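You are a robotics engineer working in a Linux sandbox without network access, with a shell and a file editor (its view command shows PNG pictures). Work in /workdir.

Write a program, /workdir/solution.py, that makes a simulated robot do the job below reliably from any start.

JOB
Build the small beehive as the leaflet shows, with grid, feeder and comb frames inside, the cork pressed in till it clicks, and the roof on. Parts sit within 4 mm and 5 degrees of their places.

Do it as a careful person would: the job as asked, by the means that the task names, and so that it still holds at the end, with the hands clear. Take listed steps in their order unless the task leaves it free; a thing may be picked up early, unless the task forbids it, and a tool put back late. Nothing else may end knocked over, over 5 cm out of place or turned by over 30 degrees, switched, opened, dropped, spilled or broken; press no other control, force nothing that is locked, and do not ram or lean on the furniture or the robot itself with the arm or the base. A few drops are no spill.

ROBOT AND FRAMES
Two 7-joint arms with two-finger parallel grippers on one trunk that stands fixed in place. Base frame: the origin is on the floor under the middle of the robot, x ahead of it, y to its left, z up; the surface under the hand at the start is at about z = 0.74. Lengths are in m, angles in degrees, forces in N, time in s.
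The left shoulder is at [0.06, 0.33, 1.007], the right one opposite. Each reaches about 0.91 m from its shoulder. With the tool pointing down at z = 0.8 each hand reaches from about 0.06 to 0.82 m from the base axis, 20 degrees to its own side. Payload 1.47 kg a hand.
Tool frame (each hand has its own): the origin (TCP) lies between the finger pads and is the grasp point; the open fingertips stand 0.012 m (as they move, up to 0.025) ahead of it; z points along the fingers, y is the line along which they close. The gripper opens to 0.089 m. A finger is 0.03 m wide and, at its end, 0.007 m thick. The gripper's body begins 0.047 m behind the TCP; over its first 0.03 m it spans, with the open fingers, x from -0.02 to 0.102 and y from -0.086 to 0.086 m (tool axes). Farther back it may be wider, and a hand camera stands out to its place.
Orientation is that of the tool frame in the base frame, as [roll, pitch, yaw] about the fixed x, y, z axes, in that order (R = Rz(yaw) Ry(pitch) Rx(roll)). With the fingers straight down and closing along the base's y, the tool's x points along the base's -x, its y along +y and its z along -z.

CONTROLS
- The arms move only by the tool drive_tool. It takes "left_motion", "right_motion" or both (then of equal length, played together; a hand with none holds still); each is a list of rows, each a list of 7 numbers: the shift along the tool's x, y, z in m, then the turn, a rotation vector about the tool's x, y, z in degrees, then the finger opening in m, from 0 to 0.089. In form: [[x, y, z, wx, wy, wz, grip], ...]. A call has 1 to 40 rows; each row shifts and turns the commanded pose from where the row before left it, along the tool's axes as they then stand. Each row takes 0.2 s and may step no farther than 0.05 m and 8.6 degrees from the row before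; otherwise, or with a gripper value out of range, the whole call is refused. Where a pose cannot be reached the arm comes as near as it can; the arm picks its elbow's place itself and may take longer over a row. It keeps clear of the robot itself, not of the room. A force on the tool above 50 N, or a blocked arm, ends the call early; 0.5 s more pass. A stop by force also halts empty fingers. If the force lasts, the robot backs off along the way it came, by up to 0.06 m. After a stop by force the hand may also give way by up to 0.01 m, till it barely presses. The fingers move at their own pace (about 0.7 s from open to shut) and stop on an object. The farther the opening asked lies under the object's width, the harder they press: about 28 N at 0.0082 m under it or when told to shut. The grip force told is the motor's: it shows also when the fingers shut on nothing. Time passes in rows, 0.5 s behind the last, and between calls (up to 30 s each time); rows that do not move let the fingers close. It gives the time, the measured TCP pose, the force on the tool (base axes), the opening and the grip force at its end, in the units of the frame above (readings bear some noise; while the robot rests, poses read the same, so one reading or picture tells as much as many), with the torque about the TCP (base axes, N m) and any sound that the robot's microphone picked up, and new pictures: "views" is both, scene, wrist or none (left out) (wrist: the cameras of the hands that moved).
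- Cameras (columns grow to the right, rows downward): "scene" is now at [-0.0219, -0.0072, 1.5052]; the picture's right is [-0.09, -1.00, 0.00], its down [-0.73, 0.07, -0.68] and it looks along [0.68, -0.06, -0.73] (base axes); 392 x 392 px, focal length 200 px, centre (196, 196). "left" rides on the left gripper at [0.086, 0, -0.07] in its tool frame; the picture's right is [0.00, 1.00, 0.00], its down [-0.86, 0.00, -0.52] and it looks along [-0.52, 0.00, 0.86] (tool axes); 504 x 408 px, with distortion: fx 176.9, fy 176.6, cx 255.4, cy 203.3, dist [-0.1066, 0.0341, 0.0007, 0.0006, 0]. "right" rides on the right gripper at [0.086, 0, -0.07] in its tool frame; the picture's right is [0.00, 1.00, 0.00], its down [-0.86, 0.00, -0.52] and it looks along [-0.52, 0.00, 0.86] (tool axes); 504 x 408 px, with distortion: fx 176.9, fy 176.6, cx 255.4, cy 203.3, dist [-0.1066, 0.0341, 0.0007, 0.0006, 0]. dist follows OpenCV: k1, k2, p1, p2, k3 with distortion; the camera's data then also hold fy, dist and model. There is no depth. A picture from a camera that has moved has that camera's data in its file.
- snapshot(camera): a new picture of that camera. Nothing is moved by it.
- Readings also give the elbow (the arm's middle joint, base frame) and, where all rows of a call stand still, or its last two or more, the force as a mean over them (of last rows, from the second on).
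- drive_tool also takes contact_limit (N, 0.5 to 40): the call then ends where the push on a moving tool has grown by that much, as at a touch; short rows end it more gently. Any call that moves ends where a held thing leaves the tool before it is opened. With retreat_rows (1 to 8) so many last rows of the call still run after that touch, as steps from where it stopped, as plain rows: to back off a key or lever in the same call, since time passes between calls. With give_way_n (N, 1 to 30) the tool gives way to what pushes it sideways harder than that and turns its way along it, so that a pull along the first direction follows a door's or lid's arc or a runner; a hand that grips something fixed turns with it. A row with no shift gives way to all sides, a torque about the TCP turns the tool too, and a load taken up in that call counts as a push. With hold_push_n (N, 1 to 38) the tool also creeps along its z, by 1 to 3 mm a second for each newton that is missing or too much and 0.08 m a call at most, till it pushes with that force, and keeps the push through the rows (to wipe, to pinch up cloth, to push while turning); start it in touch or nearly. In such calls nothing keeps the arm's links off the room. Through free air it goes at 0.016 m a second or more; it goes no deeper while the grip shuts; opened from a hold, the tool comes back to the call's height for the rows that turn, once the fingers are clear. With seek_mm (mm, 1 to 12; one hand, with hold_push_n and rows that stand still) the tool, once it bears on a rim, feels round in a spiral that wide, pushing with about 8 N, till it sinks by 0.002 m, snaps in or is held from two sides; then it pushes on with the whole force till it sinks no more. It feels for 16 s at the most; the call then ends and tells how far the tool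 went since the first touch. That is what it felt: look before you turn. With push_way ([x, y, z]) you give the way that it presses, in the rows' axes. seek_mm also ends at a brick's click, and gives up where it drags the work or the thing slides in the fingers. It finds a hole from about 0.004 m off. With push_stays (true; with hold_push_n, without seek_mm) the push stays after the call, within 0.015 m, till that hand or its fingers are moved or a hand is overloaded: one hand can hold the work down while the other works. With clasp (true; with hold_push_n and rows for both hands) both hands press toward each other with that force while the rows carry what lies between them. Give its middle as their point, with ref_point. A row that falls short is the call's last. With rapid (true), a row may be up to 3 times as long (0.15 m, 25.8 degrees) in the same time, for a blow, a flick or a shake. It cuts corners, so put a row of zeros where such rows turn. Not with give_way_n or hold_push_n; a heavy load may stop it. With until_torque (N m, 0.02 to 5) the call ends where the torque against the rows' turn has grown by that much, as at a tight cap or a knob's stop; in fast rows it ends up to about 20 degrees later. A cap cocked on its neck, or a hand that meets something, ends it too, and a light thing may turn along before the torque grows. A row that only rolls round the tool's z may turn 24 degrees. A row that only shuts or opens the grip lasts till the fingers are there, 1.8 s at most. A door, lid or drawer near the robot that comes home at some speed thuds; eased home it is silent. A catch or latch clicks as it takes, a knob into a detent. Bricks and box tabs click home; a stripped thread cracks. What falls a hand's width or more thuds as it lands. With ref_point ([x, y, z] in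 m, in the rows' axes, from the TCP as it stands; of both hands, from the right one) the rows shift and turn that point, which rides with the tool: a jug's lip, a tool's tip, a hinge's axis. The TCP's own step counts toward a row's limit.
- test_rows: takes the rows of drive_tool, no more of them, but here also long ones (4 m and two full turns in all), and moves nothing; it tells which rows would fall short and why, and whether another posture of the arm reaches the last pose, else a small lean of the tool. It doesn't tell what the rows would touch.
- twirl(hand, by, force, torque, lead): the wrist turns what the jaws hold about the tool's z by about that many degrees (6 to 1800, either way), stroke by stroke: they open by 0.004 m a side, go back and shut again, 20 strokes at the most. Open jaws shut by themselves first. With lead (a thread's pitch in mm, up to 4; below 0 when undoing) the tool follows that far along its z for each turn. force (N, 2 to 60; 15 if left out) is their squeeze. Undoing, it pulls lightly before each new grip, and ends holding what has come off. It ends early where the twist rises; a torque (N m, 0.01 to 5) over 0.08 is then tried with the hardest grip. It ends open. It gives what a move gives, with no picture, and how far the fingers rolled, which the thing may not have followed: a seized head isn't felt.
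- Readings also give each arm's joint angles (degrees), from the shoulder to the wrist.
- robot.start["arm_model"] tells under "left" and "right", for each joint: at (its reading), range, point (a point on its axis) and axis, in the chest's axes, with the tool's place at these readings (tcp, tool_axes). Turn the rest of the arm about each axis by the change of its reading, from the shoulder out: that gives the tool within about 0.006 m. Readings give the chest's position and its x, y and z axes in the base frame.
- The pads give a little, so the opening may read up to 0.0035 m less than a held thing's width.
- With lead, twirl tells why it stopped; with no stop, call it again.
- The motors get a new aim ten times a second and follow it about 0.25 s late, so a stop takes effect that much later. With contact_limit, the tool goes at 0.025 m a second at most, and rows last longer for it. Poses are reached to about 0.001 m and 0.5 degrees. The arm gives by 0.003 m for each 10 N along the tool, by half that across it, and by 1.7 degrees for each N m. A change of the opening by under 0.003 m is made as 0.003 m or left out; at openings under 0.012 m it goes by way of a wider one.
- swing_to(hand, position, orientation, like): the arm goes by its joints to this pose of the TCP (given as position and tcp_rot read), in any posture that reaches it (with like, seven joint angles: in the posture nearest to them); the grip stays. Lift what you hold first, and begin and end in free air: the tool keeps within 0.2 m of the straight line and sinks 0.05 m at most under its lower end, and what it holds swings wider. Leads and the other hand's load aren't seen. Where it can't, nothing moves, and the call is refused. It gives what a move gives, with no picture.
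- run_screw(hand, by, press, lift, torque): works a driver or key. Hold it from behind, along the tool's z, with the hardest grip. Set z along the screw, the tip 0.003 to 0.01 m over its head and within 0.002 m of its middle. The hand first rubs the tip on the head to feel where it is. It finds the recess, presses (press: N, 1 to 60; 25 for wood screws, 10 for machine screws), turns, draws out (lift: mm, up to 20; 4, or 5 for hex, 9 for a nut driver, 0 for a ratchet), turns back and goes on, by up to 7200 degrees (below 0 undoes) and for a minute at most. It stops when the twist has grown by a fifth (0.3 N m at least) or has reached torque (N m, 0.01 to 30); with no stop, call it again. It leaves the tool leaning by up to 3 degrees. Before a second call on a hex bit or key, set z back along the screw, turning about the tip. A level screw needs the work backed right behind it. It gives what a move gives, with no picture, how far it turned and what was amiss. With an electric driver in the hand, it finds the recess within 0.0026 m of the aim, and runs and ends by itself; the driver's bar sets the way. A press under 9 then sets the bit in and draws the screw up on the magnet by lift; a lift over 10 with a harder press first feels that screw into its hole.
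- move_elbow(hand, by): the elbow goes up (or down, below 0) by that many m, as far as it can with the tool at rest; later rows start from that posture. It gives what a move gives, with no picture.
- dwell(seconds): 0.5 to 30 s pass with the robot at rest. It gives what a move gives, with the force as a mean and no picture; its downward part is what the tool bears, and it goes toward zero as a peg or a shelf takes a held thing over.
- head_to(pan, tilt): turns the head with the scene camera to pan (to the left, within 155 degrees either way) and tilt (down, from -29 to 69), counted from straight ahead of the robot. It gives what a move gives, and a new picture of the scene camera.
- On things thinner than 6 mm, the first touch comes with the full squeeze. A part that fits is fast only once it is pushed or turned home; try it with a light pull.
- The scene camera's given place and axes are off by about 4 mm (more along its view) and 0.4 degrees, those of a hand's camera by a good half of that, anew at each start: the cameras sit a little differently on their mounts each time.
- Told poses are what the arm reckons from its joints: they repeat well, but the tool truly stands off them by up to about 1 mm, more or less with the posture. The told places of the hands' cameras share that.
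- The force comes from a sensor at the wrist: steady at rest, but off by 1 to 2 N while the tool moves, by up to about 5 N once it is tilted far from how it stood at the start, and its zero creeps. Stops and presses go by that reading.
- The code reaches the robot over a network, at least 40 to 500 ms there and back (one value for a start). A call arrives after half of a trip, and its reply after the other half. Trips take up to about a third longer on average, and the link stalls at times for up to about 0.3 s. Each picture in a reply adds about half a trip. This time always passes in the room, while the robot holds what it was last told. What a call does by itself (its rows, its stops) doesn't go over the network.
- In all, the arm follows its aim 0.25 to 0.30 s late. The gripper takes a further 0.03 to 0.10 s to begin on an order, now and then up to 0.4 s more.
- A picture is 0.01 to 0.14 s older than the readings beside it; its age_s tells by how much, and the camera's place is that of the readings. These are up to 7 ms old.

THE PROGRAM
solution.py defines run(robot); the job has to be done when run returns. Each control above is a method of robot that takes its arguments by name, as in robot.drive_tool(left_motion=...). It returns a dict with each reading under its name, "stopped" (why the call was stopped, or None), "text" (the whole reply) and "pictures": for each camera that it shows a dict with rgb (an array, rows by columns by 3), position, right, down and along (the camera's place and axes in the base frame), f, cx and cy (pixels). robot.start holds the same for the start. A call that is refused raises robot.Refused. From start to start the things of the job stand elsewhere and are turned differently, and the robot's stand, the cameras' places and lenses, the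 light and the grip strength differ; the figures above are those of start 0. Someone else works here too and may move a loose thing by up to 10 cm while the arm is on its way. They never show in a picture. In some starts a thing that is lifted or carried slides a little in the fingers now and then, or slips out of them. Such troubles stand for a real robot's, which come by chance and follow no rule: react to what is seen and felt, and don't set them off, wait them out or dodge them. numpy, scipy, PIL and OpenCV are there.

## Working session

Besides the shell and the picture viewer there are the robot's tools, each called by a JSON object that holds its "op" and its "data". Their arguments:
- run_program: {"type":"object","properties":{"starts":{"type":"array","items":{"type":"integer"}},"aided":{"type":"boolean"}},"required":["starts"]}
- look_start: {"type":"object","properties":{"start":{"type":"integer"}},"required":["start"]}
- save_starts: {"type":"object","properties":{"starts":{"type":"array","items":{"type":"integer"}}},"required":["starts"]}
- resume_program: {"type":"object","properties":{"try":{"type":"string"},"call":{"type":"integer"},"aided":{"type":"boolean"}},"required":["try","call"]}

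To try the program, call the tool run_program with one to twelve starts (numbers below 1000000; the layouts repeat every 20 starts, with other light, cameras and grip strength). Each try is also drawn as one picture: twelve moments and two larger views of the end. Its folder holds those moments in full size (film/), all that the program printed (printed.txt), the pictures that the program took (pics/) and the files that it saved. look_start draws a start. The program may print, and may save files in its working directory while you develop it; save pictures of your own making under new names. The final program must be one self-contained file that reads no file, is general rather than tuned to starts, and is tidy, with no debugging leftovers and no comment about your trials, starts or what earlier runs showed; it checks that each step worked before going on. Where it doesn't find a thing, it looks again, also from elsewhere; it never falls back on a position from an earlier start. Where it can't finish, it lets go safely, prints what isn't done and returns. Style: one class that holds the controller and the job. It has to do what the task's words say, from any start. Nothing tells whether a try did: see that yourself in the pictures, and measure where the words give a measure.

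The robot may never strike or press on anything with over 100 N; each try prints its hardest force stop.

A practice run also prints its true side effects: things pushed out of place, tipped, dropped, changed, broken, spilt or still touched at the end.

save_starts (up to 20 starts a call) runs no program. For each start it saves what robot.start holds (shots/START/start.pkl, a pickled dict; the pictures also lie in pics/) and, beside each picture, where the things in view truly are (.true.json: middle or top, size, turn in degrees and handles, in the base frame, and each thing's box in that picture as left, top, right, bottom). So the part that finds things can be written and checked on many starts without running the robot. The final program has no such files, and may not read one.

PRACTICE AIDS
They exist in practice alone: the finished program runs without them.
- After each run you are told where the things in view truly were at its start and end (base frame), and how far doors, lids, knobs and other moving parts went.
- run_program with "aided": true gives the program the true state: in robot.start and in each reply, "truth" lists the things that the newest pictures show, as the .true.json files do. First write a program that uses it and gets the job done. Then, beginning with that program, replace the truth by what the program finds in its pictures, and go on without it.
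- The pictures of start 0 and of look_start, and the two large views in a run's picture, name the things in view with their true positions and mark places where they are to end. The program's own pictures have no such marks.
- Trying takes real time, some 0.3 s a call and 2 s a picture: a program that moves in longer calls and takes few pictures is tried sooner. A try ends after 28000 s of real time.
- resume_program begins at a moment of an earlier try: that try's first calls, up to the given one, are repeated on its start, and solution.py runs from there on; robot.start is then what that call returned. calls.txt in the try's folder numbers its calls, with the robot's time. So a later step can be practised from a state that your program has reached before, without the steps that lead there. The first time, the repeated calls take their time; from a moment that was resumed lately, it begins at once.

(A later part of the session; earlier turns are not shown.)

{"op": "run_program", "data": {"starts": [521,524,526,529,531,533,537,539], "aided": true}}

```text
start 521: the program ran to its end; ended at 1953 s after 873 calls; force stops 0; side effects: none; picture: runs/055_start521/film.png
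truly, at the start (base frame, m): hive floor middle [0.528, -0.107, 0.807], turned -106.0 degrees; yellow hive wall middle [0.568, 0.174, 0.8], turned -91.0 degrees; blue hive wall middle [0.631, 0.172, 0.8], turned -91.0 degrees; white hive wall middle [0.501, 0.289, 0.8], turned -91.0 degrees; white hive wall middle [0.498, 0.141, 0.8], turned -91.0 degrees; red queen grid middle [0.436, 0.291, 0.799], turned -91.0 degrees; comb frame middle [0.432, 0.143, 0.796], turned -91.0 degrees; comb frame middle [0.37, 0.292, 0.796], turned -91.0 degrees; comb frame middle [0.366, 0.144, 0.796], turned -91.0 degrees; green entrance gate middle [0.425, 0.415, 0.754], turned -149.0 degrees; bee feeder middle [0.336, -0.045, 0.782], turned 177.0 degrees; inner cover middle [0.416, -0.376, 0.753], turned -89.0 degrees; hive roof middle [0.649, -0.445, 0.775], turned -179.0 degrees; cork middle [0.308, -0.226, 0.752], turned -160.0 degrees; panel board middle [0.5, 0.215, 0.771], turned -91.0 degrees
truly, at the end (base frame, m): hive floor middle [0.529, -0.104, 0.807], turned -105.0 degrees; yellow hive wall middle [0.483, -0.091, 0.8], turned -105.0 degrees; white hive wall middle [0.57, -0.009, 0.8], turned 164.0 degrees; white hive wall middle [0.515, -0.206, 0.8], turned 164.0 degrees; green entrance gate middle [0.478, -0.048, 0.788], turned -105.0 degrees; hive roof middle [0.545, -0.107, 0.87], turned -105.0 degrees
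Setback: the white wall 1 was dropped on purpose.
Setback: the frame 3 was dropped on purpose.
Setback: the gate was dropped on purpose.
Setback: the cover has left the fingers.
Setback: the cork was dropped on purpose.
Setback: the cork has left the fingers.
Setback: the roof has left the fingers.
The hive is built.

start 524: the program ran to its end; ended at 1318 s after 652 calls; force stops 0; side effects: none; picture: runs/055_start524/film.png
truly, at the start (base frame, m): hive floor middle [0.586, -0.088, 0.807], turned -4.0 degrees; yellow hive wall middle [0.682, 0.172, 0.8], turned -88.0 degrees; blue hive wall middle [0.745, 0.175, 0.8], turned -88.0 degrees; white hive wall middle [0.609, 0.284, 0.8], turned -88.0 degrees; white hive wall middle [0.614, 0.136, 0.8], turned -88.0 degrees; red queen grid middle [0.543, 0.281, 0.799], turned -88.0 degrees; comb frame middle [0.548, 0.134, 0.796], turned -88.0 degrees; comb frame middle [0.477, 0.279, 0.796], turned -88.0 degrees; comb frame middle [0.482, 0.131, 0.796], turned -88.0 degrees; bee feeder middle [0.394, -0.187, 0.782], turned 161.0 degrees; inner cover middle [0.446, -0.393, 0.753], turned -86.0 degrees; hive roof middle [0.698, -0.439, 0.775], turned 175.0 degrees; cork middle [0.74, -0.17, 0.752], turned 167.0 degrees
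truly, at the end (base frame, m): hive floor middle [0.586, -0.088, 0.807], turned -4.0 degrees; yellow hive wall middle [0.583, -0.135, 0.8], turned -4.0 degrees; blue hive wall middle [0.593, -0.014, 0.8], turned -4.0 degrees; white hive wall middle [0.486, -0.064, 0.8], turned -94.0 degrees; green entrance gate middle [0.545, -0.2, 0.76], turned -5.0 degrees; hive roof middle [0.588, -0.074, 0.87], turned 175.0 degrees
Setback: the white wall 1 was dropped on purpose.
Setback: the frame 1 was dropped on purpose.
Setback: the gate was dropped on purpose.
Setback: the cover was dropped on purpose.
The hive is built.

start 526: the program ran to its end; ended at 1732 s after 710 calls; force stops 0; side effects: none; picture: runs/055_start526/film.png
truly, at the start (base frame, m): hive floor middle [0.539, -0.063, 0.807], turned -88.0 degrees; yellow hive wall middle [0.523, 0.192, 0.8], turned -91.0 degrees; blue hive wall middle [0.586, 0.191, 0.8], turned -91.0 degrees; white hive wall middle [0.455, 0.306, 0.8], turned -91.0 degrees; white hive wall middle [0.454, 0.158, 0.8], turned -91.0 degrees; red queen grid middle [0.389, 0.307, 0.799], turned -91.0 degrees; comb frame middle [0.388, 0.159, 0.796], turned -91.0 degrees; comb frame middle [0.323, 0.308, 0.796], turned -91.0 degrees; comb frame middle [0.322, 0.16, 0.796], turned -91.0 degrees; green entrance gate middle [0.608, 0.437, 0.745], turned -167.0 degrees; bee feeder middle [0.333, -0.021, 0.782], turned 15.0 degrees; inner cover middle [0.414, -0.36, 0.753], turned -71.0 degrees; hive roof middle [0.687, -0.375, 0.775], turned 178.0 degrees; cork middle [0.385, -0.178, 0.752], turned -20.0 degrees; panel board middle [0.454, 0.232, 0.771], turned -91.0 degrees; leaflet middle [0.778, -0.041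, 0.873], turned -90.0 degrees
truly, at the end (base frame, m): hive floor middle [0.54, -0.063, 0.807], turned -87.0 degrees; yellow hive wall middle [0.491, -0.067, 0.8], turned -87.0 degrees; blue hive wall middle [0.614, -0.059, 0.8], turned -87.0 degrees; white hive wall middle [0.55, 0.039, 0.8], turned -177.0 degrees; white hive wall middle [0.561, -0.164, 0.8], turned -177.0 degrees; red queen grid middle [0.556, -0.097, 0.8], turned -176.0 degrees; comb frame middle [0.388, 0.159, 0.796], turned -91.0 degrees; comb frame middle [0.323, 0.308, 0.796], turned -91.0 degrees; comb frame middle [0.322, 0.16, 0.796], turned -91.0 degrees; green entrance gate middle [0.608, 0.437, 0.745], turned -167.0 degrees; bee feeder middle [0.27, 0.08, 0.026], turned 41.0 degrees; inner cover middle [0.414, -0.36, 0.753], turned -71.0 degrees; hive roof middle [0.687, -0.375, 0.775], turned 178.0 degrees; cork middle [0.385, -0.178, 0.752], turned -20.0 degrees
Setback: the white wall 1 was dropped on purpose.
Setback: the feeder was dropped on purpose.
Setback: the hive or the feeder is not to be seen.
Setback: the hive or the feeder is not to be seen.
Setback: the hive or the feeder is not to be seen.
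Setback: there is no way to fetch the feeder.
Setback: there is no way to fetch the feeder.
Setback: there is no way to fetch the feeder.
Setback: there is no way to fetch the feeder.
Setback: there is no way to fetch the feeder.
Setback: there is no way to fetch the feeder.
Setback: there is no way to fetch the feeder.
Setback: there is no way to fetch the feeder.
Stopped: the feeder could not be built in. Not done: feeder, frame 1, frame 2, frame 3, gate, cover, cork, roof.

start 529: the program ran to its end; ended at 1953 s after 832 calls; force stops 0; side effects: none; picture: runs/055_start529/film.png
truly, at the start (base frame, m): hive floor middle [0.509, -0.044, 0.807], turned -98.0 degrees; yellow hive wall middle [0.55, 0.249, 0.8], turned -100.0 degrees; blue hive wall middle [0.613, 0.238, 0.8], turned -100.0 degrees; white hive wall middle [0.503, 0.374, 0.8], turned -100.0 degrees; white hive wall middle [0.477, 0.228, 0.8], turned -100.0 degrees; red queen grid middle [0.438, 0.385, 0.799], turned -100.0 degrees; comb frame middle [0.412, 0.24, 0.796], turned -100.0 degrees; comb frame middle [0.373, 0.397, 0.796], turned -100.0 degrees; comb frame middle [0.347, 0.251, 0.796], turned -100.0 degrees; green entrance gate middle [0.695, 0.349, 0.754], turned 152.0 degrees; bee feeder middle [0.345, -0.067, 0.782], turned -7.0 degrees; inner cover middle [0.39, -0.361, 0.753], turned -70.0 degrees; hive roof middle [0.594, -0.383, 0.775], turned 92.0 degrees; cork middle [0.668, -0.023, 0.752], turned 84.0 degrees; panel board middle [0.49, 0.301, 0.771], turned -100.0 degrees
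truly, at the end (base frame, m): hive floor middle [0.509, -0.043, 0.807], turned -98.0 degrees; yellow hive wall middle [0.462, -0.038, 0.8], turned -98.0 degrees; blue hive wall middle [0.583, -0.055, 0.8], turned -98.0 degrees; white hive wall middle [0.51, -0.147, 0.8], turned 172.0 degrees; white hive wall middle [0.538, 0.056, 0.8], turned 172.0 degrees; red queen grid middle [0.519, -0.08, 0.799], turned 172.0 degrees; comb frame middle [0.534, 0.02, 0.804], turned 171.0 degrees; comb frame middle [0.524, -0.051, 0.804], turned 172.0 degrees; comb frame middle [0.529, -0.015, 0.804], turned 172.0 degrees; green entrance gate middle [0.775, 0.185, 0.754], turned -94.0 degrees; bee feeder middle [0.515, -0.115, 0.797], turned 82.0 degrees; inner cover middle [0.39, -0.361, 0.753], turned -70.0 degrees; hive roof middle [0.594, -0.383, 0.775], turned 92.0 degrees; panel board middle [0.489, 0.301, 0.771], turned -100.0 degrees
Setback: the white wall 2 was dropped on purpose.
Setback: the feeder is not where it was.
Setback: the frame 2 was dropped on purpose.
Setback: the gate has left the fingers.
Setback: the gate lay where it could not be gripped.
Setback: the gate lay where it could not be gripped.
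Setback: the gate lay where it could not be gripped.
Setback: there is no way to fetch the gate.
Setback: there is no way to fetch the gate.
Setback: there is no way to fetch the gate.
Setback: there is no way to fetch the gate.
Setback: there is no way to fetch the gate.
Setback: there is no way to fetch the gate.
Setback: there is no way to fetch the gate.
Setback: there is no way to fetch the gate.
Stopped: the gate could not be built in. Not done: gate, cover, cork, roof.

start 531: the program ran to its end; ended at 1291 s after 504 calls; force stops 0; side effects: none; picture: runs/055_start531/film.png
truly, at the start (base frame, m): hive floor middle [0.647, -0.112, 0.807], turned 84.0 degrees; yellow hive wall middle [0.632, 0.176, 0.8], turned -84.0 degrees; blue hive wall middle [0.695, 0.182, 0.8], turned -84.0 degrees; white hive wall middle [0.551, 0.282, 0.8], turned -84.0 degrees; white hive wall middle [0.567, 0.134, 0.8], turned -84.0 degrees; red queen grid middle [0.485, 0.274, 0.799], turned -84.0 degrees; comb frame middle [0.501, 0.127, 0.796], turned -84.0 degrees; comb frame middle [0.419, 0.267, 0.796], turned -84.0 degrees; comb frame middle [0.435, 0.12, 0.796], turned -84.0 degrees; green entrance gate middle [0.729, 0.061, 0.754], turned -69.0 degrees; bee feeder middle [0.473, -0.072, 0.782], turned 13.0 degrees; inner cover middle [0.439, -0.434, 0.753], turned -90.0 degrees; hive roof middle [0.735, -0.463, 0.775], turned 22.0 degrees; cork middle [0.499, -0.177, 0.752], turned 110.0 degrees; panel board middle [0.559, 0.208, 0.771], turned -84.0 degrees
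truly, at the end (base frame, m): hive floor middle [0.647, -0.112, 0.807], turned 84.0 degrees; yellow hive wall middle [0.694, -0.117, 0.8], turned 84.0 degrees; blue hive wall middle [0.572, -0.104, 0.8], turned 84.0 degrees; white hive wall middle [0.78, 0.277, 0.744], turned -95.0 degrees; white hive wall middle [0.643, -0.009, 0.8], turned 175.0 degrees; red queen grid middle [0.485, 0.274, 0.799], turned -84.0 degrees; comb frame middle [0.501, 0.127, 0.796], turned -84.0 degrees; comb frame middle [0.419, 0.267, 0.796], turned -84.0 degrees; comb frame middle [0.435, 0.12, 0.796], turned -84.0 degrees; green entrance gate middle [0.729, 0.061, 0.754], turned -69.0 degrees; bee feeder middle [0.473, -0.072, 0.782], turned 13.0 degrees; inner cover middle [0.439, -0.434, 0.753], turned -90.0 degrees; hive roof middle [0.735, -0.463, 0.775], turned 22.0 degrees; cork middle [0.499, -0.177, 0.752], turned 110.0 degrees
Setback: the white wall 2 was dropped on purpose.
Setback: the white wall 2 lay where it could not be gripped.
Setback: the left hand was held up.
Setback: the left hand was held up.
Setback: the left hand was held up.
Setback: the left hand was held up.
Setback: the left hand was held up.
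Setback: the left hand was held up.
Setback: the left hand was held up.
Setback: the left hand was held up.
Stopped: the white wall 2 could not be built in. Not done: white wall 2, grid, feeder, frame 1, frame 2, frame 3, gate, cover, cork, roof.

start 533: the program ran to its end; ended at 3006 s after 1203 calls; force stops 0; side effects: none; picture: runs/055_start533/film.png
truly, at the start (base frame, m): hive floor middle [0.6, -0.1, 0.807], turned -90.0 degrees; yellow hive wall middle [0.669, 0.219, 0.8], turned -82.0 degrees; blue hive wall middle [0.732, 0.228, 0.8], turned -82.0 degrees; white hive wall middle [0.585, 0.322, 0.8], turned -82.0 degrees; white hive wall middle [0.605, 0.176, 0.8], turned -82.0 degrees; red queen grid middle [0.519, 0.313, 0.799], turned -82.0 degrees; comb frame middle [0.54, 0.167, 0.796], turned -82.0 degrees; comb frame middle [0.454, 0.304, 0.796], turned -82.0 degrees; comb frame middle [0.474, 0.158, 0.796], turned -82.0 degrees; green entrance gate middle [0.676, 0.421, 0.75], turned 104.0 degrees; bee feeder middle [0.432, -0.148, 0.782], turned 2.0 degrees; inner cover middle [0.447, -0.419, 0.753], turned -97.0 degrees; hive roof middle [0.664, -0.448, 0.775], turned -83.0 degrees; cork middle [0.764, -0.199, 0.752], turned 58.0 degrees; panel board middle [0.595, 0.249, 0.771], turned -82.0 degrees
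truly, at the end (base frame, m): 
Setback: the grid has left the fingers.
Setback: the feeder was dropped on purpose.
Setback: the frame 3 was dropped on purpose.
Setback: the gate was dropped on purpose.
Setback: the gate has left the fingers.
Setback: the gate has left the fingers.
Setback: the cork was dropped on purpose.
Setback: the cork lay where it could not be gripped.
Setback: the cork lay where it could not be gripped.
Setback: the cork lay where it could not be gripped.
Setback: the cork lay where it could not be gripped.
Setback: the cork lay where it could not be gripped.
Setback: the cork lay where it could not be gripped.
Setback: the cork lay where it could not be gripped.
Setback: the cork lay where it could not be gripped.
Stopped: the cork could not be built in. Not done: cork, roof.

start 537: the program ran to its end; ended at 1297 s after 635 calls; force stops 0; side effects: none; picture: runs/055_start537/film.png
truly, at the start (base frame, m): hive floor middle [0.52, -0.129, 0.807], turned -98.0 degrees; yellow hive wall middle [0.542, 0.153, 0.8], turned -90.0 degrees; blue hive wall middle [0.606, 0.154, 0.8], turned -90.0 degrees; white hive wall middle [0.472, 0.267, 0.8], turned -90.0 degrees; white hive wall middle [0.473, 0.119, 0.8], turned -90.0 degrees; red queen grid middle [0.406, 0.266, 0.799], turned -90.0 degrees; comb frame middle [0.407, 0.118, 0.796], turned -90.0 degrees; comb frame middle [0.34, 0.266, 0.796], turned -90.0 degrees; comb frame middle [0.341, 0.118, 0.796], turned -90.0 degrees; green entrance gate middle [0.626, 0.34, 0.755], turned 30.0 degrees; bee feeder middle [0.299, -0.044, 0.782], turned 8.0 degrees; inner cover middle [0.379, -0.395, 0.753], turned -86.0 degrees; hive roof middle [0.628,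 -0.457, 0.775], turned 4.0 degrees; cork middle [0.377, -0.228, 0.752], turned -173.0 degrees; panel board middle [0.473, 0.193, 0.771], turned -90.0 degrees; leaflet middle [0.824, -0.135, 0.873], turned -90.0 degrees
truly, at the end (base frame, m): hive floor middle [0.52, -0.129, 0.807], turned -97.0 degrees; yellow hive wall middle [0.472, -0.124, 0.8], turned -97.0 degrees; green entrance gate middle [0.462, -0.082, 0.788], turned -97.0 degrees; hive roof middle [0.535, -0.131, 0.87], turned 82.0 degrees
Setback: the feeder was dropped on purpose.
Setback: the frame 2 was dropped on purpose.
Setback: the cover was dropped on purpose.
The hive is built.

start 539: the program ran to its end; ended at 1567 s after 747 calls; force stops 0; side effects: none; picture: runs/055_start539/film.png
truly, at the start (base frame, m): hive floor middle [0.482, -0.029, 0.807], turned -91.0 degrees; yellow hive wall middle [0.519, 0.22, 0.8], turned -93.0 degrees; blue hive wall middle [0.582, 0.217, 0.8], turned -93.0 degrees; white hive wall middle [0.456, 0.338, 0.8], turned -93.0 degrees; white hive wall middle [0.448, 0.19, 0.8], turned -93.0 degrees; red queen grid middle [0.39, 0.341, 0.799], turned -93.0 degrees; comb frame middle [0.382, 0.194, 0.796], turned -93.0 degrees; comb frame middle [0.324, 0.345, 0.796], turned -93.0 degrees; comb frame middle [0.316, 0.197, 0.796], turned -93.0 degrees; bee feeder middle [0.303, -0.166, 0.782], turned 73.0 degrees; inner cover middle [0.354, -0.372, 0.753], turned -100.0 degrees; hive roof middle [0.57, -0.431, 0.775], turned -84.0 degrees; cork middle [0.244, 0.11, 0.752], turned 133.0 degrees; panel board middle [0.452, 0.264, 0.771], turned -93.0 degrees; leaflet middle [0.754, -0.049, 0.873], turned -91.0 degrees
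truly, at the end (base frame, m): hive floor middle [0.482, -0.03, 0.807], turned -91.0 degrees; yellow hive wall middle [0.434, -0.03, 0.8], turned -91.0 degrees; white hive wall middle [0.496, -0.132, 0.8], turned 179.0 degrees; white hive wall middle [0.498, 0.072, 0.8], turned 179.0 degrees; green entrance gate middle [0.419, 0.01, 0.788], turned -91.0 degrees; hive roof middle [0.497, -0.03, 0.87], turned -90.0 degrees; panel board middle [0.453, 0.263, 0.771], turned -93.0 degrees
Setback: the frame 2 was dropped on purpose.
Setback: the gate was dropped on purpose.
Setback: the left hand was held up.
Setback: the left hand was held up.
Setback: the left hand was held up.
Setback: the gate lay where it could not be gripped.
The hive is built.
```

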